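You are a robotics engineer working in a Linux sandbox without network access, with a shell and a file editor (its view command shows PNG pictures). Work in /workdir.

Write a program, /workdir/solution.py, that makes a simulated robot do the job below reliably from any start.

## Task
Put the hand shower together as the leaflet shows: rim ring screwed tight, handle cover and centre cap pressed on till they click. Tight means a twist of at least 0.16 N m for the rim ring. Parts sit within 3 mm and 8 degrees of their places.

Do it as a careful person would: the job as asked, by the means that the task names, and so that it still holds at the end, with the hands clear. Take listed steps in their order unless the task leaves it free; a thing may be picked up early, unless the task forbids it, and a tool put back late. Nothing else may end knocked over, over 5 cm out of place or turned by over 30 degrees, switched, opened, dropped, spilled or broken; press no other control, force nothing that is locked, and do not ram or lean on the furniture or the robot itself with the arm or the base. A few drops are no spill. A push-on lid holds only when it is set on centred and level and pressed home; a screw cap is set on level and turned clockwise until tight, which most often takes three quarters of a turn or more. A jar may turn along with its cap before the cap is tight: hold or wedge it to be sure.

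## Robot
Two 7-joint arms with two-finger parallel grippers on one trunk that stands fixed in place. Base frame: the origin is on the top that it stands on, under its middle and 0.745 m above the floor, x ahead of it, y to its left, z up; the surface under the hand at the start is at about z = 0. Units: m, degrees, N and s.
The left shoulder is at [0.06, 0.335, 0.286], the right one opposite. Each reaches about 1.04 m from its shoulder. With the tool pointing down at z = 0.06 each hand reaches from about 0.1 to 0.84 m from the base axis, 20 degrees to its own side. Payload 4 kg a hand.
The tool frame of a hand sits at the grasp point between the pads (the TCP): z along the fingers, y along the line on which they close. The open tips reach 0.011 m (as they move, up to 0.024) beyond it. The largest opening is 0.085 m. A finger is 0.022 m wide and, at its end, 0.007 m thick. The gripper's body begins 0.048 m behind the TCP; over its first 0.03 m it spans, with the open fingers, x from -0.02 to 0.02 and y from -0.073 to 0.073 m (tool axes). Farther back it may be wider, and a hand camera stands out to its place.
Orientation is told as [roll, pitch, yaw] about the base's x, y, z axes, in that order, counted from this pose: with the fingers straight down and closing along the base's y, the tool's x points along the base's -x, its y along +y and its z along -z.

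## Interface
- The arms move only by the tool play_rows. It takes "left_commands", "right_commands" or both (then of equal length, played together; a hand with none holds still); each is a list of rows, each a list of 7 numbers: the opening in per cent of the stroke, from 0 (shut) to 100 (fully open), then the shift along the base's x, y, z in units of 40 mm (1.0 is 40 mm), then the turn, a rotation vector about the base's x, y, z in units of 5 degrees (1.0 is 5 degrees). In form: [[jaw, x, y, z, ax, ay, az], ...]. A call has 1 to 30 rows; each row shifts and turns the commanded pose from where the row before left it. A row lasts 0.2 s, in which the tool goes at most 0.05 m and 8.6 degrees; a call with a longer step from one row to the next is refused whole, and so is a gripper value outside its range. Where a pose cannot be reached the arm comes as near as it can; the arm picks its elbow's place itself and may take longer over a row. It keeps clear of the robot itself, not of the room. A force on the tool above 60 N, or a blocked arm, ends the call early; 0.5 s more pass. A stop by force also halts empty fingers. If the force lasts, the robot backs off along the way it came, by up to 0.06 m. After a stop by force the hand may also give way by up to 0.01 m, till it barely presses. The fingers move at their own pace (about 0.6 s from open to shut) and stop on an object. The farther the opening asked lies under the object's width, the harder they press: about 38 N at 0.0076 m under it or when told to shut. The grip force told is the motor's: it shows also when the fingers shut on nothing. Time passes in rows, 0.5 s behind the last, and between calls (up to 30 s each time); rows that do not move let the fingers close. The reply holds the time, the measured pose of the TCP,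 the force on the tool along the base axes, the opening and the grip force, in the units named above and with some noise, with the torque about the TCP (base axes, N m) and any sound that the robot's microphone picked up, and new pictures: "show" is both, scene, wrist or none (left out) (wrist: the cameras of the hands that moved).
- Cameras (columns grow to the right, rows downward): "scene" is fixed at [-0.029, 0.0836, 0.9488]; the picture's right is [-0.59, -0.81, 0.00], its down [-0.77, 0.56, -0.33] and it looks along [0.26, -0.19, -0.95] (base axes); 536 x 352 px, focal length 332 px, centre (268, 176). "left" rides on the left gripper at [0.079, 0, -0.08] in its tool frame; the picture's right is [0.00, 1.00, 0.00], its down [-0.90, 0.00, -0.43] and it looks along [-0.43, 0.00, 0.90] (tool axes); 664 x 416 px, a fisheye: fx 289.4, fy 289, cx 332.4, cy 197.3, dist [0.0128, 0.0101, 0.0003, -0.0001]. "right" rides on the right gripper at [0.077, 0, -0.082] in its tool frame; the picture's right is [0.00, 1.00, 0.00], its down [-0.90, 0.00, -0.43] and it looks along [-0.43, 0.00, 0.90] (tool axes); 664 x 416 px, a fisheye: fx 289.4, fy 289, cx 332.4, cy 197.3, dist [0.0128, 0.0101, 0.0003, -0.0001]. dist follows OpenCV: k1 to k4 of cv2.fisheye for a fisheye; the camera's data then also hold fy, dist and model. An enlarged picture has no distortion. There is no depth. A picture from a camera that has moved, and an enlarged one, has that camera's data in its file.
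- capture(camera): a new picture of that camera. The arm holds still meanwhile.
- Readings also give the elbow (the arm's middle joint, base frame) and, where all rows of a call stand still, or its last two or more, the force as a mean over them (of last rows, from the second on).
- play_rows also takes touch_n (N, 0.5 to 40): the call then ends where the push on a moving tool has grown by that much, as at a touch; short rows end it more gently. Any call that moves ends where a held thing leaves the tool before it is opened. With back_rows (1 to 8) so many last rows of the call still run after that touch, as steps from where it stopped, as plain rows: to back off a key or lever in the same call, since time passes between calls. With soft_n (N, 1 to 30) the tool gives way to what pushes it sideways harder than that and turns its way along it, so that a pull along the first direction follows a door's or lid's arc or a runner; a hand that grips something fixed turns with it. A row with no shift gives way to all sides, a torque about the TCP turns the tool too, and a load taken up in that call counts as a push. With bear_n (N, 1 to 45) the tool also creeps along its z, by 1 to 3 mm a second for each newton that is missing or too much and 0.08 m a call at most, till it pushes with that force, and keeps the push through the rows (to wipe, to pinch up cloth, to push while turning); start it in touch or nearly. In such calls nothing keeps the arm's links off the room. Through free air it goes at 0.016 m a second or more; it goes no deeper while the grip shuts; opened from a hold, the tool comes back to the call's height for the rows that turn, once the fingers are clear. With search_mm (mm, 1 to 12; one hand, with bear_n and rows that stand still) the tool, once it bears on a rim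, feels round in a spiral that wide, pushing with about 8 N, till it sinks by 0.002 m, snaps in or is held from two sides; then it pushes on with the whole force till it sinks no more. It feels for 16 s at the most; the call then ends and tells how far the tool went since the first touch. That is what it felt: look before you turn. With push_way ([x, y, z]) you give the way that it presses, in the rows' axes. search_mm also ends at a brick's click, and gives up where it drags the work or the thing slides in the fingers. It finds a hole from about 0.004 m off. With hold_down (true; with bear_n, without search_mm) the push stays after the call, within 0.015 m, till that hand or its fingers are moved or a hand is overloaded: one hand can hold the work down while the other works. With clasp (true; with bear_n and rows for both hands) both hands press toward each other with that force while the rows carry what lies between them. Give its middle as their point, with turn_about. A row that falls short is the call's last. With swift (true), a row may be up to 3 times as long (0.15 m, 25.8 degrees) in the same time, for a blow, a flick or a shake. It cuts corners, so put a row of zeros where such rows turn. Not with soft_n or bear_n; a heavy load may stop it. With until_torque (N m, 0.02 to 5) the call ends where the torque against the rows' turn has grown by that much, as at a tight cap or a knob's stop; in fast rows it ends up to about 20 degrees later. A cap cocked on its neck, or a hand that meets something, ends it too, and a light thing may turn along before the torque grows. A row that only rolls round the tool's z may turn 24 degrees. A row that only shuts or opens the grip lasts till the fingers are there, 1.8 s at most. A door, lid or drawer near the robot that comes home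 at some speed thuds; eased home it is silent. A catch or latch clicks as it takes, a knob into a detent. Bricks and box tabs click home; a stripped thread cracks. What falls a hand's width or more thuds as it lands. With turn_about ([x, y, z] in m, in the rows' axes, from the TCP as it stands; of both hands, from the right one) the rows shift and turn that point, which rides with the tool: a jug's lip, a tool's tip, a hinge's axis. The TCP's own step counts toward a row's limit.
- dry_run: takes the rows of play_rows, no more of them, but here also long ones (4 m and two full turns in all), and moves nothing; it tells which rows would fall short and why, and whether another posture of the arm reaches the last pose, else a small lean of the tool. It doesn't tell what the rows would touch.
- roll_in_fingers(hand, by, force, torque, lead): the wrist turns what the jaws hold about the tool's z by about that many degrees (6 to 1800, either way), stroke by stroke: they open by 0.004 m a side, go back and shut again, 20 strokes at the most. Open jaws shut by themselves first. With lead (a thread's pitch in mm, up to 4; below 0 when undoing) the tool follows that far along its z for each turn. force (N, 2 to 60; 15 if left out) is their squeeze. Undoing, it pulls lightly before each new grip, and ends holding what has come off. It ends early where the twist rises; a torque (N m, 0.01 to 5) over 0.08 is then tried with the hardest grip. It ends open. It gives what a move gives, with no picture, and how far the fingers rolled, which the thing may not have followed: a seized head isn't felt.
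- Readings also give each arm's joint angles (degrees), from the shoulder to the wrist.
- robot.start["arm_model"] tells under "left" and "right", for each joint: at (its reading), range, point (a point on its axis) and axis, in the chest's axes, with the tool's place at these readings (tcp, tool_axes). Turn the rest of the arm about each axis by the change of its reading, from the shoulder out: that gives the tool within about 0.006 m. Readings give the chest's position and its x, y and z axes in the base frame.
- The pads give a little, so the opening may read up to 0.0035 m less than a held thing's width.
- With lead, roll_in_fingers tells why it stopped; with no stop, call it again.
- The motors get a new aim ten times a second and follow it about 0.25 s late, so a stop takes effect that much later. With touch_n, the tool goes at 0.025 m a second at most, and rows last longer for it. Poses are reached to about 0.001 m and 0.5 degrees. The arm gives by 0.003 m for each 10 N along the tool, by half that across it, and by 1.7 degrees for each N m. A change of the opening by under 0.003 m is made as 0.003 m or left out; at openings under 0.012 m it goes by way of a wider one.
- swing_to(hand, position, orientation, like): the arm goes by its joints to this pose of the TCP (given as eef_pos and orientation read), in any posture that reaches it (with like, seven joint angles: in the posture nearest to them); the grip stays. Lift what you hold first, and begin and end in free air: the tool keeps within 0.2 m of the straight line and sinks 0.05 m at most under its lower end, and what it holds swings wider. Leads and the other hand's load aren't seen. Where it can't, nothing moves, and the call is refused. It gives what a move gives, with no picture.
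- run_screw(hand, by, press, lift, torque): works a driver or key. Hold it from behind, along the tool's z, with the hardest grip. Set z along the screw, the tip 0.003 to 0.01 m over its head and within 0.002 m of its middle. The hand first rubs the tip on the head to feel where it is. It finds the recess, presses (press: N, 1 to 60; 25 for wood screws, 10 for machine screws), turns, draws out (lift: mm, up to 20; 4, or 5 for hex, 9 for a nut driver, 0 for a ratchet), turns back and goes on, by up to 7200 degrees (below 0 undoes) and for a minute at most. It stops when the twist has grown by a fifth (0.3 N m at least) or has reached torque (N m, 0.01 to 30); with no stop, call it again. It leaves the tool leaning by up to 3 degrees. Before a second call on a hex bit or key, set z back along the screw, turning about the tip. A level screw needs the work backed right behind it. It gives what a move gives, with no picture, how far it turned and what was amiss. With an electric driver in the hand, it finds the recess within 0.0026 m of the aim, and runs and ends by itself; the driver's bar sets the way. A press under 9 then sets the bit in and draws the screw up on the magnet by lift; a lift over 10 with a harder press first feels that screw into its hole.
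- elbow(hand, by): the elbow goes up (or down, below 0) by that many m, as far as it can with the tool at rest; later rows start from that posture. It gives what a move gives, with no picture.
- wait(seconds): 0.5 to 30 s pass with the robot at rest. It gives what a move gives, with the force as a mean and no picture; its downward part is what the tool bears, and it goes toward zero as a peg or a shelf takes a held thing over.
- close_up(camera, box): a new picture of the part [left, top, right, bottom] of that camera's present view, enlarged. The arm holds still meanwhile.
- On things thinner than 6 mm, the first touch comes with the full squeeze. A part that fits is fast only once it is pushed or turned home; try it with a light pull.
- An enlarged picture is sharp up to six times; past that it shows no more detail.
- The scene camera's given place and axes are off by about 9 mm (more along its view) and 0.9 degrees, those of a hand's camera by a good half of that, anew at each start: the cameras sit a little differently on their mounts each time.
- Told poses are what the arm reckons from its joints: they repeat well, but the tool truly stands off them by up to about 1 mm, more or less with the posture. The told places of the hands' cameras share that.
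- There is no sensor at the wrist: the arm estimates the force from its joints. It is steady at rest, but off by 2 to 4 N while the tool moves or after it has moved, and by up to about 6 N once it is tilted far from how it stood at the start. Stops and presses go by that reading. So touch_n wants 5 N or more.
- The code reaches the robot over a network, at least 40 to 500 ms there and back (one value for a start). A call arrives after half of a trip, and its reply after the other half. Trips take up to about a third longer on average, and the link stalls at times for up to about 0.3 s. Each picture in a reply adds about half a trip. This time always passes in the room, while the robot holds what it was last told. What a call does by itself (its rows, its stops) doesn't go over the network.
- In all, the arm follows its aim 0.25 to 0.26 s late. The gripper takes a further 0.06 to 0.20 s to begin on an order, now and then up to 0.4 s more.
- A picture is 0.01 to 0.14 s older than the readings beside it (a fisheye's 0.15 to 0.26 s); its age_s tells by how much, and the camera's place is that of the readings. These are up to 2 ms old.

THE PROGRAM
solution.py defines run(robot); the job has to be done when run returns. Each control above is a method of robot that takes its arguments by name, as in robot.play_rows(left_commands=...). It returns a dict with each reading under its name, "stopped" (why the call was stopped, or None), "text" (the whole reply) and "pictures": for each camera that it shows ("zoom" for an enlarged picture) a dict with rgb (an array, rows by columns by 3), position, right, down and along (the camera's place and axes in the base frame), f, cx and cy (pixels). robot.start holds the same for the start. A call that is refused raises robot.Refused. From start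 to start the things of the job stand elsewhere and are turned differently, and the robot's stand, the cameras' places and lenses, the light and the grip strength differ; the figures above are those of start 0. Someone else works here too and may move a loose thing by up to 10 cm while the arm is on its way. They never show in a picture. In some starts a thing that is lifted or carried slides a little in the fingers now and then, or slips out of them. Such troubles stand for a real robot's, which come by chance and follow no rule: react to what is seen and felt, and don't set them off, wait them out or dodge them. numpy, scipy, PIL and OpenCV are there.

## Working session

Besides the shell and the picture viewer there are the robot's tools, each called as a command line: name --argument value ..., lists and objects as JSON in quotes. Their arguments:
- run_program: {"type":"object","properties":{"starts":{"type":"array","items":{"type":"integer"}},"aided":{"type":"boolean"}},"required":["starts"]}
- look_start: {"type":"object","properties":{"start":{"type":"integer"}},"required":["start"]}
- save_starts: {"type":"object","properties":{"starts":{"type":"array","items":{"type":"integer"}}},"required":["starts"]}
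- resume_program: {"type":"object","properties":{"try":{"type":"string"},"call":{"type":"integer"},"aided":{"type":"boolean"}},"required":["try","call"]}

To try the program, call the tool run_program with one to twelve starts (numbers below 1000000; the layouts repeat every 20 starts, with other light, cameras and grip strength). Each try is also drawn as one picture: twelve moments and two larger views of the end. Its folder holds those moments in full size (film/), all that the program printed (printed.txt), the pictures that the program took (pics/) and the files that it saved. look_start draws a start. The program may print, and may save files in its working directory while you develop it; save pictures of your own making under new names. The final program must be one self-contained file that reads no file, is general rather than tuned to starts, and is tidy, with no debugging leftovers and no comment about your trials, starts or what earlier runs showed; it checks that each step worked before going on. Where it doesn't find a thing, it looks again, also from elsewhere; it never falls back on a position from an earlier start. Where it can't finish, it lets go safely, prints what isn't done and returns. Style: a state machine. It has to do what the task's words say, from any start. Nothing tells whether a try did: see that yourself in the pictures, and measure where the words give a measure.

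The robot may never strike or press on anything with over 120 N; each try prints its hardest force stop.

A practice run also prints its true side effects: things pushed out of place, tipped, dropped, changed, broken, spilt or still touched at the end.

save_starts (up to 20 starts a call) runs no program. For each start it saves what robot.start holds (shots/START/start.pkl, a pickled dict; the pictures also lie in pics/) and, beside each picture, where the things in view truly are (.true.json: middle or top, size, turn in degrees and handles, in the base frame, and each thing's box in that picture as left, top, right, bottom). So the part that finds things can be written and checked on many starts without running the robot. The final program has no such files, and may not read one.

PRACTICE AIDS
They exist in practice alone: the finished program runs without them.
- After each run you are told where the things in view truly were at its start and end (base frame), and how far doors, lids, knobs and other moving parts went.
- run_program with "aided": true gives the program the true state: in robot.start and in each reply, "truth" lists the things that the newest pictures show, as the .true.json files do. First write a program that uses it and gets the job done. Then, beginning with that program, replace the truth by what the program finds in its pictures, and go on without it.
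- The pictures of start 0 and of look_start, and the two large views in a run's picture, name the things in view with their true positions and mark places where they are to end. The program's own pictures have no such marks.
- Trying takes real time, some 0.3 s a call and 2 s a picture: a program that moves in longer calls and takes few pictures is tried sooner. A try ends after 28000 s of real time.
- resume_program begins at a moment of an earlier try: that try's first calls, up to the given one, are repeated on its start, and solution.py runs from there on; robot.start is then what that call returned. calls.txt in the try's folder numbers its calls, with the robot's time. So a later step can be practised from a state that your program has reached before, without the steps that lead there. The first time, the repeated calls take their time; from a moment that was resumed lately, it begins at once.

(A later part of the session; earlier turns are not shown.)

```bash
cd /workdir; cat > tab.py <<'E'
import json,pickle,numpy as np
rows={}
for i in range(20):
    T={}
    for c in ('scene','left','right'):
        for t in json.load(open(f'shots/{i}/pics/000_{c}.true.json'))['things']: T[t['name']]=t
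    b=T['hand shower board']; a=np.radians(b['yaw']); R=np.array([[np.cos(a),np.sin(a)],[-np.sin(a),np.cos(a)]])
    for n,t in T.items():
        if 'yaw' not in t: continue
        p=R@(np.array(t['centre'][:2])-b['centre'][:2])
        rows.setdefault(n,[]).append(f"{i:2d} uv=({p[0]*1000:5.0f},{p[1]*1000:5.0f}) z={t['centre'][2]*1000:3.0f} yaw={(t['yaw']-b['yaw']+180)%360-180:5.0f} tilt={t['tilt']:3d} ft={t['foot_top_z']} xy={t['centre'][:2]}")
for n,r in rows.items():
    print(n); print('\n'.join(r if n not in('shower body','hand shower board','rim seal','folded pyjama top') else r[:3]))
E
python3 tab.py
```

```text
bead cartridge
 0 uv=(  106, -102) z= 20 yaw= -176 tilt= 11 ft=[0.01, 0.03] xy=[0.158, -0.166]
 1 uv=(  168,   53) z= 20 yaw=  -84 tilt= 11 ft=[0.01, 0.03] xy=[0.524, -0.223]
 2 uv=(  110, -119) z= 20 yaw=   82 tilt= 11 ft=[0.01, 0.03] xy=[0.326, -0.339]
 3 uv=(  268,  -93) z= 21 yaw=   66 tilt=  0 ft=[0.012, 0.029] xy=[0.456, -0.432]
 4 uv=(  190,  -98) z= 21 yaw=   -7 tilt=  0 ft=[0.012, 0.029] xy=[0.433, -0.344]
 5 uv=(  266,  -88) z= 20 yaw= -178 tilt= 11 ft=[0.01, 0.03] xy=[0.494, -0.391]
 6 uv=(   98,   69) z= 21 yaw=  165 tilt=  0 ft=[0.012, 0.029] xy=[0.45, -0.197]
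 7 uv=(   81,   64) z= 21 yaw= -178 tilt=  0 ft=[0.012, 0.029] xy=[0.471, -0.153]
 8 uv=(   74, -106) z= 20 yaw=   30 tilt= 11 ft=[0.01, 0.03] xy=[0.345, -0.268]
 9 uv=(  112,  -83) z= 21 yaw=    0 tilt=  0 ft=[0.012, 0.029] xy=[0.389, -0.279]
10 uv=(   45, -123) z= 20 yaw=   72 tilt= 11 ft=[0.01, 0.03] xy=[0.313, -0.26]
11 uv=(  233,   81) z= 21 yaw= -135 tilt=  0 ft=[0.012, 0.029] xy=[0.59, -0.248]
12 uv=(  168,   49) z= 20 yaw=  115 tilt= 11 ft=[0.01, 0.03] xy=[0.309, -0.328]
13 uv=(  223,   90) z= 21 yaw=  -62 tilt= 11 ft=[0.011, 0.031] xy=[0.35, -0.283]
14 uv=(  250, -110) z= 21 yaw=  -32 tilt=  0 ft=[0.012, 0.029] xy=[0.467, -0.396]
15 uv=(  113,   64) z= 21 yaw= -117 tilt=  0 ft=[0.012, 0.029] xy=[0.493, -0.176]
16 uv=(  215,   65) z= 21 yaw=    0 tilt=  3 ft=[0.012, 0.029] xy=[0.325, -0.275]
17 uv=(  270,  -21) z= 20 yaw= -155 tilt= 11 ft=[0.01, 0.03] xy=[0.544, -0.347]
18 uv=(   24,   83) z= 21 yaw=   30 tilt=  0 ft=[0.012, 0.029] xy=[0.444, -0.099]
19 uv=(  250,  -59) z= 21 yaw=  131 tilt=  0 ft=[0.012, 0.029] xy=[0.503, -0.36]
swirl wheel
 0 uv=( -218, -127) z= 15 yaw=  -75 tilt= 33 ft=[-0.002, 0.033] xy=[0.133, 0.158]
 1 uv=( -260,   36) z= 16 yaw= -150 tilt=  0 ft=[0.012, 0.02] xy=[0.21, 0.067]
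 2 uv=( -298,   93) z= 13 yaw= -170 tilt= 25 ft=[-0.001, 0.027] xy=[0.187, 0.099]
 3 uv=( -273,  139) z= 11 yaw=   -3 tilt= 21 ft=[-0.001, 0.024] xy=[0.237, 0.114]
 4 uv=( -289,  127) z= 14 yaw=  -52 tilt= 28 ft=[-0.001, 0.028] xy=[0.253, 0.153]
 5 uv=( -292,   12) z= 15 yaw=  -87 tilt= 34 ft=[-0.001, 0.032] xy=[0.17, 0.074]
 6 uv=( -269,  123) z= 16 yaw=   81 tilt=  0 ft=[0.012, 0.02] xy=[0.229, 0.1]
 7 uv=( -262,   81) z= 16 yaw= -167 tilt=  0 ft=[0.012, 0.02] xy=[0.24, 0.102]
 8 uv=( -267,  127) z= 15 yaw=  133 tilt= 33 ft=[-0.005, 0.036] xy=[0.269, 0.137]
 9 uv=( -260,  139) z= 11 yaw=   46 tilt= 20 ft=[-0.003, 0.026] xy=[0.282, 0.141]
10 uv=( -281,  107) z= 16 yaw=  -60 tilt=  0 ft=[0.012, 0.02] xy=[0.245, 0.134]
11 uv=( -269,   69) z= 16 yaw=  -66 tilt=  0 ft=[0.012, 0.02] xy=[0.227, 0.098]
12 uv=(    3, -128) z= 15 yaw= -118 tilt= 32 ft=[-0.004, 0.034] xy=[0.132, -0.163]
13 uv=( -237,   98) z= 16 yaw=   65 tilt=  0 ft=[0.012, 0.02] xy=[0.358, 0.177]
14 uv=( -280,   30) z= 16 yaw=   97 tilt=  0 ft=[0.012, 0.02] xy=[0.191, 0.078]
15 uv=( -262,  129) z= 14 yaw=  159 tilt= 28 ft=[-0.004, 0.031] xy=[0.274, 0.136]
16 uv=( -279,   74) z= 16 yaw=  -26 tilt=  0 ft=[0.012, 0.02] xy=[0.334, 0.219]
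17 uv=( -301,  -38) z= 12 yaw=  -58 tilt= 22 ft=[-0.003, 0.027] xy=[0.128, 0.045]
18 uv=( -269,   88) z= 16 yaw= -155 tilt=  0 ft=[0.012, 0.02] xy=[0.24, 0.112]
19 uv=( -280,   65) z= 16 yaw=   21 tilt=  0 ft=[0.012, 0.02] xy=[0.216, 0.103]
spreader plate
 0 uv=(    7,   53) z= 16 yaw=   68 tilt=  0 ft=[0.012, 0.02] xy=[0.313, -0.067]
 1 uv=(   12, -124) z= 16 yaw= -176 tilt=  0 ft=[0.012, 0.02] xy=[0.289, -0.238]
 2 uv=( -121, -118) z= 16 yaw= -180 tilt=  0 ft=[0.012, 0.02] xy=[0.163, -0.175]
 3 uv=( -136,   71) z= 16 yaw=  -51 tilt=  0 ft=[0.012, 0.02] xy=[0.286, -0.03]
 4 uv=( -105,  -34) z= 16 yaw=   72 tilt=  0 ft=[0.012, 0.02] xy=[0.27, -0.091]
 5 uv=( -114,  -62) z= 16 yaw=  136 tilt=  0 ft=[0.012, 0.02] xy=[0.244, -0.104]
 6 uv=(  -54,   74) z= 16 yaw=  -76 tilt=  0 ft=[0.012, 0.02] xy=[0.346, -0.087]
 7 uv=( -141, -108) z= 16 yaw= -162 tilt=  0 ft=[0.012, 0.02] xy=[0.192, -0.118]
 8 uv=( -129,   31) z= 16 yaw=  155 tilt=  0 ft=[0.012, 0.02] xy=[0.299, -0.028]
 9 uv=(   13,   93) z= 16 yaw=   -1 tilt=  0 ft=[0.012, 0.02] xy=[0.443, -0.084]
10 uv=( -136,   34) z= 16 yaw= -118 tilt=  0 ft=[0.012, 0.02] xy=[0.296, -0.021]
11 uv=(  -37, -124) z= 16 yaw=  122 tilt=  0 ft=[0.012, 0.02] xy=[0.254, -0.203]
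12 uv=( -148,   -6) z= 16 yaw=  -29 tilt=  0 ft=[0.012, 0.02] xy=[0.254, -0.012]
13 uv=(   10,  -99) z= 16 yaw= -107 tilt=  0 ft=[0.012, 0.02] xy=[0.161, -0.07]
14 uv=(  130,   68) z= 16 yaw= -155 tilt=  0 ft=[0.012, 0.02] xy=[0.508, -0.185]
15 uv=( -143,  -99) z= 16 yaw=  118 tilt=  0 ft=[0.012, 0.02] xy=[0.197, -0.11]
16 uv=(   93, -108) z= 16 yaw=   49 tilt=  0 ft=[0.012, 0.02] xy=[0.152, -0.153]
17 uv=(  -68,   58) z= 16 yaw= -157 tilt=  0 ft=[0.012, 0.02] xy=[0.361, -0.052]
18 uv=( -158, -112) z= 16 yaw=  -87 tilt=  0 ft=[0.012, 0.02] xy=[0.177, -0.108]
19 uv=(  -21,  -93) z= 16 yaw=  -93 tilt=  0 ft=[0.012, 0.02] xy=[0.287, -0.192]
nozzle plate
 0 uv=( -153, -114) z= 18 yaw=   99 tilt=  0 ft=[0.012, 0.024] xy=[0.146, 0.093]
 1 uv=( -141,   78) z= 18 yaw=  -15 tilt=  0 ft=[0.012, 0.024] xy=[0.323, 0.013]
 2 uv=( -146,   31) z= 18 yaw=  145 tilt=  0 ft=[0.012, 0.024] xy=[0.251, -0.052]
 3 uv=(  -63, -115) z= 18 yaw=  123 tilt=  0 ft=[0.012, 0.024] xy=[0.206, -0.214]
 4 uv=( -155,   57) z= 18 yaw=  -22 tilt=  0 ft=[0.012, 0.024] xy=[0.299, 0.009]
 5 uv=(  -71,   64) z= 18 yaw=  -19 tilt=  0 ft=[0.012, 0.024] xy=[0.363, -0.045]
 6 uv=( -106,  -83) z= 18 yaw=  -19 tilt=  0 ft=[0.012, 0.024] xy=[0.198, -0.161]
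 7 uv=(   39, -107) z= 18 yaw=   -3 tilt=  0 ft=[0.012, 0.024] xy=[0.32, -0.244]
 8 uv=(  -41,   68) z= 18 yaw= -161 tilt=  0 ft=[0.012, 0.024] xy=[0.387, -0.064]
 9 uv=( -115,   35) z= 18 yaw= -111 tilt=  0 ft=[0.012, 0.024] xy=[0.312, -0.035]
10 uv=(   27,   64) z= 18 yaw=  153 tilt=  0 ft=[0.012, 0.024] xy=[0.432, -0.115]
11 uv=(  -41,   88) z= 18 yaw= -112 tilt=  0 ft=[0.012, 0.024] xy=[0.401, -0.05]
12 uv=(  -97,   91) z= 18 yaw=  151 tilt=  0 ft=[0.012, 0.024] xy=[0.351, -0.063]
13 uv=(   29,   70) z= 18 yaw= -111 tilt=  0 ft=[0.012, 0.024] xy=[0.33, -0.089]
14 uv=(  -18,   46) z= 18 yaw=  -89 tilt=  0 ft=[0.012, 0.024] xy=[0.388, -0.096]
15 uv=(  -66,   57) z= 18 yaw=   58 tilt=  0 ft=[0.012, 0.024] xy=[0.361, -0.054]
16 uv=( -141, -117) z= 18 yaw= -137 tilt=  0 ft=[0.012, 0.024] xy=[0.143, 0.081]
17 uv=( -139,   64) z= 18 yaw=    0 tilt=  0 ft=[0.012, 0.024] xy=[0.315, 0.003]
18 uv=( -107,   71) z= 18 yaw=  -63 tilt=  0 ft=[0.012, 0.024] xy=[0.342, -0.015]
19 uv=( -122,   76) z= 18 yaw= -112 tilt=  0 ft=[0.012, 0.024] xy=[0.335, -0.001]
rim seal
 0 uv=( -225,  -45) z= 22 yaw=    0 tilt=  0 ft=[0.02, 0.024] xy=[0.215, 0.165]
 1 uv=( -226,  -45) z= 22 yaw=    0 tilt=  0 ft=[0.02, 0.024] xy=[0.177, -0.014]
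 2 uv=( -226,  -45) z= 22 yaw=    0 tilt=  0 ft=[0.02, 0.024] xy=[0.141, -0.049]
handle cover
 0 uv=(  190,   -0) z= 19 yaw= -128 tilt=  0 ft=[0.012, 0.026] xy=[0.26, -0.25]
 1 uv=(  241,   19) z= 19 yaw=  -96 tilt=  0 ft=[0.012, 0.026] xy=[0.552, -0.299]
 2 uv=(  192,  -59) z= 19 yaw=   86 tilt=  0 ft=[0.012, 0.026] xy=[0.426, -0.355]
 3 uv=(  -28,   57) z= 19 yaw=  148 tilt=  0 ft=[0.012, 0.026] xy=[0.352, -0.117]
 4 uv=(  235,   50) z= 19 yaw=  171 tilt=  0 ft=[0.012, 0.026] xy=[0.57, -0.272]
 5 uv=(  227,   -1) z= 19 yaw=  -61 tilt=  0 ft=[0.012, 0.026] xy=[0.528, -0.302]
 6 uv=(  210,   39) z= 19 yaw=  -59 tilt=  0 ft=[0.012, 0.026] xy=[0.508, -0.298]
 7 uv=(  195,  -99) z= 19 yaw=  133 tilt=  0 ft=[0.012, 0.026] xy=[0.436, -0.349]
 8 uv=(   95,   88) z= 19 yaw=   73 tilt=  0 ft=[0.012, 0.026] xy=[0.498, -0.146]
 9 uv=(  248,   78) z= 19 yaw= -138 tilt=  0 ft=[0.012, 0.026] xy=[0.599, -0.261]
10 uv=(  -33, -122) z= 19 yaw=   73 tilt=  0 ft=[0.012, 0.026] xy=[0.259, -0.204]
11 uv=(  264,   -4) z= 19 yaw= -170 tilt=  0 ft=[0.012, 0.026] xy=[0.552, -0.33]
12 uv=(   88, -108) z= 19 yaw=  153 tilt=  0 ft=[0.012, 0.026] xy=[0.152, -0.248]
13 uv=( -122, -100) z= 19 yaw=  125 tilt=  0 ft=[0.012, 0.026] xy=[0.16, 0.062]
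14 uv=(  -85, -124) z= 19 yaw=  -96 tilt=  0 ft=[0.012, 0.026] xy=[0.22, -0.169]
15 uv=(  269,  -78) z= 19 yaw=  175 tilt=  0 ft=[0.012, 0.026] xy=[0.503, -0.387]
16 uv=(  273,  -62) z= 19 yaw=   22 tilt=  0 ft=[0.012, 0.026] xy=[0.198, -0.333]
17 uv=(   14, -106) z= 19 yaw=  132 tilt=  0 ft=[0.012, 0.026] xy=[0.303, -0.226]
18 uv=(  274,   -6) z= 19 yaw= -163 tilt=  0 ft=[0.012, 0.026] xy=[0.558, -0.339]
19 uv=(  173,  -22) z= 19 yaw=  117 tilt=  0 ft=[0.012, 0.026] xy=[0.475, -0.279]
rim ring
 0 uv=(  -68, -109) z= 19 yaw=    2 tilt=  0 ft=[0.012, 0.025] xy=[0.151, 0.008]
 1 uv=(  118, -110) z= 19 yaw=  124 tilt=  0 ft=[0.012, 0.025] xy=[0.374, -0.303]
 2 uv=(  -59,   76) z= 19 yaw=  166 tilt=  0 ft=[0.012, 0.025] xy=[0.344, -0.081]
 3 uv=(  142,   67) z= 19 yaw=  -21 tilt=  0 ft=[0.012, 0.025] xy=[0.48, -0.23]
 4 uv=(   53, -107) z= 19 yaw=  120 tilt=  0 ft=[0.012, 0.025] xy=[0.33, -0.254]
 5 uv=(  149, -125) z= 19 yaw=  173 tilt=  0 ft=[0.012, 0.025] xy=[0.385, -0.335]
 6 uv=(  169, -110) z= 19 yaw=  117 tilt=  0 ft=[0.012, 0.025] xy=[0.374, -0.374]
 7 uv=( -112,   72) z= 19 yaw=  -23 tilt=  0 ft=[0.012, 0.025] xy=[0.34, -0.011]
 8 uv=(  214,   62) z= 19 yaw= -167 tilt=  0 ft=[0.012, 0.025] xy=[0.563, -0.248]
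 9 uv=( -134,  -76) z= 19 yaw= -107 tilt=  0 ft=[0.012, 0.025] xy=[0.22, -0.1]
10 uv=(  163, -103) z= 19 yaw=  115 tilt=  0 ft=[0.012, 0.025] xy=[0.411, -0.329]
11 uv=(  205,  -83) z= 19 yaw=   50 tilt=  0 ft=[0.012, 0.025] xy=[0.454, -0.345]
12 uv=(   57,   69) z= 19 yaw=  -54 tilt=  0 ft=[0.012, 0.025] xy=[0.329, -0.217]
13 uv=(  105,   70) z= 19 yaw=    0 tilt=  0 ft=[0.012, 0.025] xy=[0.33, -0.165]
14 uv=(   78, -100) z= 19 yaw= -168 tilt=  0 ft=[0.012, 0.025] xy=[0.352, -0.267]
15 uv=(   66, -124) z= 19 yaw= -167 tilt=  0 ft=[0.012, 0.025] xy=[0.327, -0.276]
16 uv=(   86,   76) z= 19 yaw=  137 tilt=  0 ft=[0.012, 0.025] xy=[0.336, -0.146]
17 uv=(  175, -122) z= 19 yaw=  -40 tilt=  0 ft=[0.012, 0.025] xy=[0.406, -0.351]
18 uv=(  108,  -97) z= 19 yaw=   98 tilt=  0 ft=[0.012, 0.025] xy=[0.376, -0.286]
19 uv=(    0,   92) z= 19 yaw=   78 tilt=  0 ft=[0.012, 0.025] xy=[0.433, -0.076]
centre cap
 0 uv=(  172,  -86) z= 18 yaw=  -91 tilt=  0 ft=[0.012, 0.024] xy=[0.174, -0.232]
 1 uv=(  104,   70) z= 18 yaw=   47 tilt=  0 ft=[0.012, 0.024] xy=[0.491, -0.166]
 2 uv=(  130,   74) z= 18 yaw= -160 tilt=  0 ft=[0.012, 0.024] xy=[0.476, -0.217]
 3 uv=(  210,   56) z= 18 yaw=   30 tilt=  0 ft=[0.012, 0.024] xy=[0.52, -0.286]
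 4 uv=(   -4,   42) z= 18 yaw=   52 tilt=  0 ft=[0.012, 0.024] xy=[0.395, -0.108]
 5 uv=(  117,   74) z= 18 yaw= -105 tilt=  0 ft=[0.012, 0.024] xy=[0.503, -0.171]
 6 uv=(    9, -100) z= 18 yaw=  101 tilt=  0 ft=[0.012, 0.024] xy=[0.268, -0.254]
 7 uv=(  -46, -110) z= 18 yaw= -152 tilt=  0 ft=[0.012, 0.024] xy=[0.258, -0.186]
 8 uv=(  185,  -93) z= 18 yaw=   35 tilt=  0 ft=[0.012, 0.024] xy=[0.433, -0.337]
 9 uv=(  -34,   92) z= 18 yaw=  105 tilt=  0 ft=[0.012, 0.024] xy=[0.409, -0.052]
10 uv=(  100, -122) z= 18 yaw= -159 tilt=  0 ft=[0.012, 0.024] xy=[0.353, -0.298]
11 uv=(   51,  -89) z= 18 yaw=   29 tilt=  0 ft=[0.012, 0.024] xy=[0.341, -0.24]
12 uv=(  -53,   33) z= 18 yaw=   70 tilt=  0 ft=[0.012, 0.024] xy=[0.293, -0.107]
13 uv=(  232,  -77) z= 18 yaw=   17 tilt=  0 ft=[0.012, 0.024] xy=[0.183, -0.292]
14 uv=( -122,    6) z= 18 yaw=   39 tilt=  0 ft=[0.012, 0.024] xy=[0.286, -0.05]
15 uv=(  282,  -16) z= 18 yaw=   33 tilt=  0 ft=[0.012, 0.024] xy=[0.556, -0.352]
16 uv=(   -4,   88) z= 18 yaw=  151 tilt=  0 ft=[0.012, 0.024] xy=[0.348, -0.056]
17 uv=(  112,   35) z= 18 yaw= -120 tilt=  0 ft=[0.012, 0.024] xy=[0.472, -0.195]
18 uv=(  118,   63) z= 18 yaw=  -61 tilt=  0 ft=[0.012, 0.024] xy=[0.496, -0.18]
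19 uv=(  284,   23) z= 18 yaw=  109 tilt=  0 ft=[0.012, 0.024] xy=[0.585, -0.325]
hand shower leaflet
 0 uv=(  -19,  246) z=133 yaw=    0 tilt=  0 ft=[0.0, 0.265] xy=[0.506, -0.041]
 1 uv=(  -17,  246) z=133 yaw=   -2 tilt=  0 ft=[0.0, 0.265] xy=[0.53, 0.044]
 2 uv=(   18,  250) z=133 yaw=   -1 tilt=  0 ft=[0.0, 0.265] xy=[0.522, -0.013]
 3 uv=(   12,  254) z=133 yaw=   -1 tilt=  0 ft=[0.0, 0.265] xy=[0.52, -0.006]
 4 uv=(    0,  257) z=133 yaw=    0 tilt=  0 ft=[0.0, 0.265] xy=[0.55, 0.041]
 5 uv=(  -19,  248) z=133 yaw=   -2 tilt=  0 ft=[0.0, 0.265] xy=[0.53, 0.048]
 6 uv=(    8,  252) z=133 yaw=   -1 tilt=  0 ft=[0.0, 0.265] xy=[0.516, -0.004]
 7 uv=(   11,  242) z=133 yaw=    0 tilt=  0 ft=[0.0, 0.265] xy=[0.547, 0.022]
 8 uv=(    0,  249) z=133 yaw=    0 tilt=  0 ft=[0.0, 0.265] xy=[0.544, 0.035]
 9 uv=(   -1,  252) z=133 yaw=    0 tilt=  0 ft=[0.0, 0.265] xy=[0.546, 0.038]
10 uv=(   -1,  247) z=133 yaw=    2 tilt=  0 ft=[0.0, 0.265] xy=[0.542, 0.035]
11 uv=(  -25,  240) z=133 yaw=   -1 tilt=  0 ft=[0.0, 0.265] xy=[0.52, 0.046]
12 uv=(   15,  239) z=133 yaw=    0 tilt=  0 ft=[0.0, 0.265] xy=[0.499, -0.175]
13 uv=(    0,  250) z=133 yaw=    0 tilt=  0 ft=[0.0, 0.265] xy=[0.51, -0.06]
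14 uv=(  -11,  239) z=133 yaw=    0 tilt=  0 ft=[0.0, 0.265] xy=[0.529, 0.036]
15 uv=(   17,  250) z=133 yaw=    1 tilt=  0 ft=[0.0, 0.265] xy=[0.557, 0.024]
16 uv=(   15,  245) z=133 yaw=   -1 tilt=  0 ft=[0.0, 0.265] xy=[0.505, -0.075]
17 uv=(  -21,  241) z=133 yaw=    0 tilt=  0 ft=[0.0, 0.265] xy=[0.524, 0.044]
18 uv=(    0,  249) z=133 yaw=    0 tilt=  0 ft=[0.0, 0.265] xy=[0.544, 0.035]
19 uv=(   -9,  248) z=133 yaw=    1 tilt=  0 ft=[0.0, 0.265] xy=[0.537, 0.041]
folded pyjama top
 0 uv=(  412,  204) z= 10 yaw=   -1 tilt=  0 ft=[0.0, 0.021] xy=[0.464, -0.472]
 3 uv=(  412,  204) z= 10 yaw=   -1 tilt=  0 ft=[0.0, 0.021] xy=[0.768, -0.324]
12 uv=(  412,  204) z= 10 yaw=   -1 tilt=  0 ft=[0.0, 0.021] xy=[0.464, -0.572]
hand shower board
 0 uv=(    0,    0) z= 15 yaw=    0 tilt=  0 ft=[0.0, 0.029] xy=[0.26, -0.06]
 1 uv=(    0,    0) z= 15 yaw=    0 tilt=  0 ft=[0.0, 0.029] xy=[0.368, -0.142]
 2 uv=(    0,    0) z= 15 yaw=    0 tilt=  0 ft=[0.0, 0.029] xy=[0.332, -0.177]
shower body
 0 uv=(   32,  -20) z= 33 yaw=    0 tilt=  0 ft=[0.012, 0.054] xy=[0.24, -0.092]
 1 uv=(   31,  -20) z= 33 yaw=    0 tilt=  0 ft=[0.012, 0.054] xy=[0.376, -0.178]
 2 uv=(   33,  -20) z= 33 yaw=    0 tilt=  0 ft=[0.012, 0.054] xy=[0.341, -0.214]
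```

look_start --start 1

```text
clock: 0.0
left_eef_pos: [0.4589, -0.0237, 0.3628]
left_orientation: [0.1, 0.0, 0.0]
left_contact_force: [0.0, 0.0, 0.0]
left_wrist_torque: [0.0, 0.0, 0.0]
left_finger_gap: 0.0853
left_finger_force: 0.1
left_joint angles: [41.5, 31.6, 0.1, 53.2, 0.0, 95.3, 138.5]
left_elbow: [0.2288, 0.188, 0.6439]
right_eef_pos: [0.3488, -0.5216, 0.3476]
right_orientation: [0.0, -0.1, 0.0]
right_contact_force: [0.0, 0.0, 0.0]
right_wrist_torque: [0.0, 0.0, 0.0]
right_finger_gap: 0.0853
right_finger_force: 0.0
right_joint angles: [-12.9, 4.5, 23.1, 94.6, -1.9, 81.2, -143.9]
right_elbow: [0.093, -0.344, 0.705]
chest position: [-0.0, 0.0001, 0.2858]
chest axes: [[1.0, -0.0002, 0.0], [0.0002, 1.0, 0.0], [0.0, 0.0, 1.0]]
pictures: runs/002_start1/pics/000_scene.png, runs/002_start1/pics/000_right.png, runs/002_start1/pics/000_left.png
```

View /workdir/runs/002_start1/pics/000_scene.png

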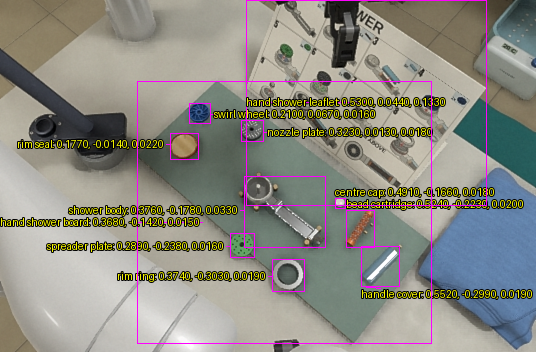

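View /workdir/shots/1/pics/000_left.png

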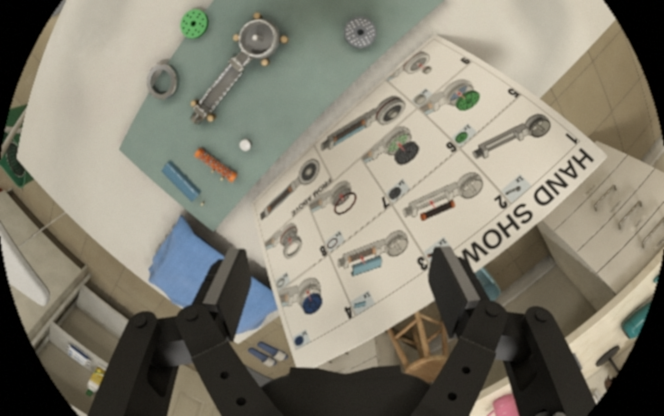

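```bash
cd /workdir; cat > lib0.py <<'E'
import numpy as np, cv2
from scipy.spatial.transform import Rotation as Rot
R0=np.diag([-1.,1.,-1.])
class Arm:
    def __init__(s,robot,side):
        s.r=robot; s.side=side; s.last=robot.start; s.sync(); s.jaw=100
    def sync(s):
        s.p=np.array(s.last[s.side+'_eef_pos']); s.R=Rot.from_euler('xyz',s.last[s.side+'_orientation'],degrees=True)
    def go(s,p=None,R=None,jaw=None,step=0.04,astep=8,hold=0,**kw):
        p=s.p if p is None else np.array(p,float); R=s.R if R is None else R
        if jaw is not None: s.jaw=jaw
        d=p-s.p; rv=(R*s.R.inv()).as_rotvec(degrees=True)
        n=max(1,int(np.ceil(max(np.linalg.norm(d)/step,np.linalg.norm(rv)/astep))))
        rows=[[s.jaw,*(d/n/0.04),*(rv/n/5)]]*n+[[s.jaw,0,0,0,0,0,0]]*hold
        rows=[[float(x) for x in r] for r in rows]
        for i in range(0,len(rows),30):
            s.last=s.r.play_rows(**{s.side+'_commands':rows[i:i+30]},**kw)
            if s.last['stopped']: break
        if s.last['stopped']: print('STOP',s.last['stopped']); s.sync()
        else: s.p=p; s.R=R
        return s.last
def yaw(a): return Rot.from_euler('z',a,degrees=True)
E
cat lib0.py > solution.py; cat >> solution.py <<'E'
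def run(robot):
    L=Arm(robot,'left'); R=Arm(robot,'right')
    print(robot.start.get('truth'))
    r=L.go([0.45,0.35,0.36]); print(r['text'])
    r=R.go([0.39,-0.45,0.36])
    robot.capture(camera='scene')
    for box in ([145,10,235,70],[230,5,325,65],[150,55,240,115],[230,50,320,110],[150,10,330,125]):
        r=robot.close_up(camera='scene',box=box)
    print(r['text'], {k:v if k!='rgb' else v.shape for k,v in r['pictures']['zoom'].items()})
    r=L.go([0.28,0.1,0.36]); 
    r=L.go([0.25,-0.07,0.25],Rot.from_euler('y',-20,degrees=True),show='wrist'); print(r['text'])
    for box in ([150,20,330,140],[330,20,510,140],[150,110,330,230],[330,110,510,230]):
        r=robot.close_up(camera='left',box=box)
    print(r['text'], {k:v if k!='rgb' else v.shape for k,v in r['pictures']['zoom'].items()})
    r=L.go([0.26,-0.07,0.12],yaw(0),show='wrist'); print(r['text'])
    robot.close_up(camera='left',box=[230,60,430,260])
E
```

```text
(no output)
```

run_program --starts '[16]' --aided true

```text
start 16: the program ran to its end; ended at 16 s after 16 calls; force stops 0; side effects: none; picture: runs/003_start16/film.png
truly, at the start (base frame, m): bead cartridge middle [0.325, -0.275, 0.021], turned -90.0 degrees; swirl wheel middle [0.334, 0.219, 0.016], turned -116.0 degrees; spreader plate middle [0.152, -0.153, 0.016], turned -41.0 degrees; nozzle plate middle [0.143, 0.081, 0.018], turned 133.0 degrees; rim seal middle [0.215, 0.165, 0.022], turned -90.0 degrees; handle cover middle [0.198, -0.333, 0.019], turned -68.0 degrees; rim ring middle [0.336, -0.146, 0.019], turned 47.0 degrees; centre cap middle [0.348, -0.056, 0.018], turned 61.0 degrees; hand shower leaflet middle [0.505, -0.075, 0.133], turned -91.0 degrees; blue pyjama top middle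 [0.464, -0.46, 0.039], its own corners (two of the hem, then the upper outer ends) [[0.32, -0.581, 0.002], [0.608, -0.58, 0.002], [0.534, -0.481, 0.047], [0.396, -0.476, 0.047]], the middle of its top edge [0.465, -0.56, 0.047], 43% lying open; folded pyjama top middle [0.464, -0.472, 0.01], turned -91.0 degrees; hand shower board middle [0.26, -0.06, 0.015], turned -90.0 degrees; shower body middle [0.24, -0.092, 0.033], turned -90.0 degrees
truly, at the end (base frame, m): bead cartridge middle [0.325, -0.275, 0.021], turned -90.0 degrees; swirl wheel middle [0.334, 0.219, 0.016], turned -116.0 degrees; spreader plate middle [0.152, -0.153, 0.016], turned -41.0 degrees; nozzle plate middle [0.143, 0.081, 0.018], turned 133.0 degrees; rim seal middle [0.215, 0.165, 0.022], turned -90.0 degrees; handle cover middle [0.198, -0.333, 0.019], turned -68.0 degrees; rim ring middle [0.336, -0.146, 0.019], turned 47.0 degrees; centre cap middle [0.348, -0.056, 0.018], turned 61.0 degrees; shower body middle [0.24, -0.092, 0.033], turned -90.0 degrees; hand shower board middle [0.26, -0.06, 0.015], turned -90.0 degrees; hand shower leaflet middle [0.505, -0.075, 0.133], turned -91.0 degrees; blue pyjama top middle [0.464, -0.46, 0.039], its own corners (two of the hem, then the upper outer ends) [[0.32, -0.581, 0.002], [0.608, -0.58, 0.002], [0.534, -0.481, 0.047], [0.396, -0.476, 0.047]], the middle of its top edge [0.465, -0.56, 0.047], 43% lying open; folded pyjama top middle [0.458, -0.467, 0.031], turned -89.0 degrees; folded pyjama top middle [0.464, -0.472, 0.01], turned -91.0 degrees
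nger_gap: 0.0853
right_finger_force: 0.1
right_joint angles: [106.8, -35.9, 72.9, 97.0, 34.2, 94.1, 145.1]
right_elbow: [0.139, -0.5587, 0.6299]
left joints allow a turn about the tool's z of: [0.0, -360.0]
chest position: [-0.0, 0.0001, 0.2858]
chest axes: [[1.0, 0.0001, 0.0], [-0.0001, 1.0, 0.0], [0.0, 0.0, 1.0]]
2.98 times; it has an f, cx and cy of its own {'position': array([ 0.0237, -0.0845,  0.9939]), 'right': array([-0.1605, -0.987 ,  0.    ]), 'down': array([-0.9732,  0.1582, -0.1666]), 'along': array([ 0.1644, -0.0267, -0.986 ]), 'f': 1011.4, 'cx': 351.4, 'cy': 499.1, 'age_s': 0.077, 'rgb': (352, 536, 3)}
clock: 12.1
left_eef_pos: [0.2509, -0.0692, 0.2507]
left_orientation: [0.0, -19.9, -0.2]
left_contact_force: [1.9, -0.1, -0.4]
left_wrist_torque: [-0.11, 0.45, -0.14]
left_finger_gap: 0.0853
left_finger_force: 0.1
left_joint angles: [43.4, 25.3, -48.8, 98.3, 41.7, 70.1, 74.1]
left_elbow: [0.1919, 0.2149, 0.6679]
right_eef_pos: [0.3901, -0.4497, 0.3598]
right_orientation: [0.1, 0.0, -0.1]
right_contact_force: [0.1, 1.8, -2.8]
right_wrist_torque: [-0.19, 0.03, -0.06]
right_finger_gap: 0.0853
right_finger_force: 0.0
right_joint angles: [100.1, -40.5, 70.8, 92.7, 38.5, 100.2, 153.4]
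right_elbow: [0.117, -0.5929, 0.6099]
left joints allow a turn about the tool's z of: [120.0, -270.0]
chest position: [-0.0, 0.0001, 0.2858]
chest axes: [[1.0, 0.0, 0.0], [0.0, 1.0, 0.0], [0.0, 0.0, 1.0]]
3.14 times; it has an f, cx and cy of its own {'position': array([ 0.1513, -0.0691,  0.3011]), 'right': array([3.e-03, 1.e+00, 4.e-04]), 'down': array([ 0.7017, -0.0023,  0.7124]), 'along': array([ 0.7124, -0.0019, -0.7017]), 'f': 907.3, 'cx': 7.5, 'cy': 434.6, 'age_s': 0.214, 'rgb': (664, 664, 3)}
clock: 15.6
left_eef_pos: [0.2617, -0.069, 0.1202]
left_orientation: [-0.1, 0.0, 0.1]
left_contact_force: [0.8, -2.2, 0.2]
left_wrist_torque: [0.11, 0.37, 0.03]
left_finger_gap: 0.0853
left_finger_force: 0.0
left_joint angles: [32.1, 41.4, -49.2, 100.9, 37.4, 55.5, 83.3]
left_elbow: [0.297, 0.1899, 0.6049]
right_eef_pos: [0.3901, -0.4497, 0.3598]
right_orientation: [0.0, 0.0, -0.1]
right_contact_force: [0.1, 1.8, -2.8]
right_wrist_torque: [-0.18, 0.03, -0.05]
right_finger_gap: 0.0853
right_finger_force: 0.1
right_joint angles: [100.0, -40.5, 70.8, 92.7, 38.5, 100.2, 153.4]
right_elbow: [0.1161, -0.5929, 0.6098]
left joints allow a turn about the tool's z of: [120.0, -340.0]
chest position: [-0.0, 0.0001, 0.2858]
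chest axes: [[1.0, 0.0, 0.0], [0.0, 1.0, 0.0], [0.0, 0.0, 1.0]]
```

```bash
cd /workdir; ls -R runs/003_start16; cat runs/003_start16/calls.txt | cut -c1-200; head -c 1500 runs/003_start16/printed.txt
```

```text
runs/003_start16:
calls.txt
film
film.png
pics
printed.txt
solution.py

runs/003_start16/film:
00_0s.png
01_0s.png
02_5s.png
03_5s.png
04_5s.png
05_5s.png
06_12s.png
07_12s.png
08_12s.png
09_12s.png
10_16s.png
11_16s.png

runs/003_start16/pics:
000_left.json
000_left.png
000_right.json
000_right.png
000_scene.json
000_scene.png
003_scene.json
003_scene.png
004_zoom.json
004_zoom.png
005_zoom.json
005_zoom.png
006_zoom.json
006_zoom.png
007_zoom.json
007_zoom.png
008_zoom.json
008_zoom.png
010_left.json
010_left.png
012_zoom.json
012_zoom.png
013_zoom.json
013_zoom.png
014_zoom.json
014_zoom.png
015_zoom.json
015_zoom.png
016_left.json
016_left.png
017_zoom.json
017_zoom.png
1 3.0 s play_rows
2 4.3 s play_rows
3 4.5 s capture
4 5.0 s close_up
5 5.4 s close_up
6 5.8 s close_up
7 6.3 s close_up
8 6.8 s close_up
9 9.4 s play_rows
10 12.1 s play_rows
11 12.5 s close_up
12 13.0 s close_up
13 13.4 s close_up
14 13.9 s close_up
15 15.6 s play_rows
16 16.0 s close_up
[{'name': 'bead cartridge', 'centre': [0.325, -0.275, 0.021], 'size': [0.079, 0.017, 0.017], 'yaw': -90.0, 'tilt': 3, 'foot_top_z': [0.012, 0.029]}, {'name': 'swirl wheel', 'centre': [0.334, 0.219, 0.016], 'size': [0.045, 0.045, 0.008], 'yaw': -116.0, 'tilt': 0, 'foot_top_z': [0.012, 0.02]}, {'name': 'spreader plate', 'centre': [0.152, -0.153, 0.016], 'size': [0.045, 0.045, 0.008], 'yaw': -41.0, 'tilt': 0, 'foot_top_z': [0.012, 0.02]}, {'name': 'nozzle plate', 'centre': [0.143, 0.081, 0.018], 'size': [0.045, 0.045, 0.012], 'yaw': 133.0, 'tilt': 0, 'foot_top_z': [0.012, 0.024]}, {'name': 'rim seal', 'centre':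 [0.215, 0.165, 0.022], 'size': [0.059, 0.059, 0.004], 'yaw': -90.0, 'tilt': 0, 'foot_top_z': [0.02, 0.024]}, {'name': 'handle cover', 'centre': [0.198, -0.333, 0.019], 'size': [0.081, 0.026, 0.014], 'yaw': -68.0, 'tilt': 0, 'foot_top_z': [0.012, 0.026]}, {'name': 'rim ring', 'centre': [0.336, -0.146, 0.019], 'size': [0.059, 0.059, 0.013], 'yaw': 47.0, 'tilt': 0, 'foot_top_z': [0.012, 0.025]}, {'name': 'centre cap', 'centre': [0.348, -0.056, 0.018], 'size': [0.018, 0.018, 0.012], 'yaw': 61.0, 'tilt': 0, 'foot_top_z': [0.012, 0.024]}, {'name': 'hand shower leaflet', 'centre': [0.505, -0.075, 0.133], 'size': [0.42, 0.193, 0.265], 'yaw': -91.0, 'tilt': 0, 'foot_top_z': [0.0, 0.265]}, {'name': 'blue pyjama top', 'centre': [0.464, -0.46, 0.039], 'corners': [[0.608, -0.366, 0.014], [0.314, -0.368, 0.016], [0.32, -0.581, 0.002], [0.608, -0.58, 0.002]], 'top_z': 0.056, 'own_corner
```

```bash
cd /workdir/runs/003_start16/pics; python3 -c "
import cv2,numpy as np
ims=[cv2.imread(f'{i:03d}_zoom.png') for i in (4,5,6,7)]
print([i.shape for i in ims])
ims=[cv2.resize(i,(800,540)) for i in ims]
cv2.imwrite('/workdir/v/a.png',np.vstack([np.hstack(ims[:2]),np.hstack(ims[2:])]))
ims=[cv2.imread(f'{i:03d}_zoom.png') for i in (12,13,14,15)]
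print([i.shape for i in ims])
ims=[cv2.resize(i,(664,664)) for i in ims]
cv2.imwrite('/workdir/v/b.png',np.vstack([np.hstack(ims[:2]),np.hstack(ims[2:])])[::-1,::-1])
"
```

```text
[(352, 536, 3), (352, 536, 3), (352, 536, 3), (352, 536, 3)]
[(664, 664, 3), (664, 664, 3), (664, 664, 3), (664, 664, 3)]
```

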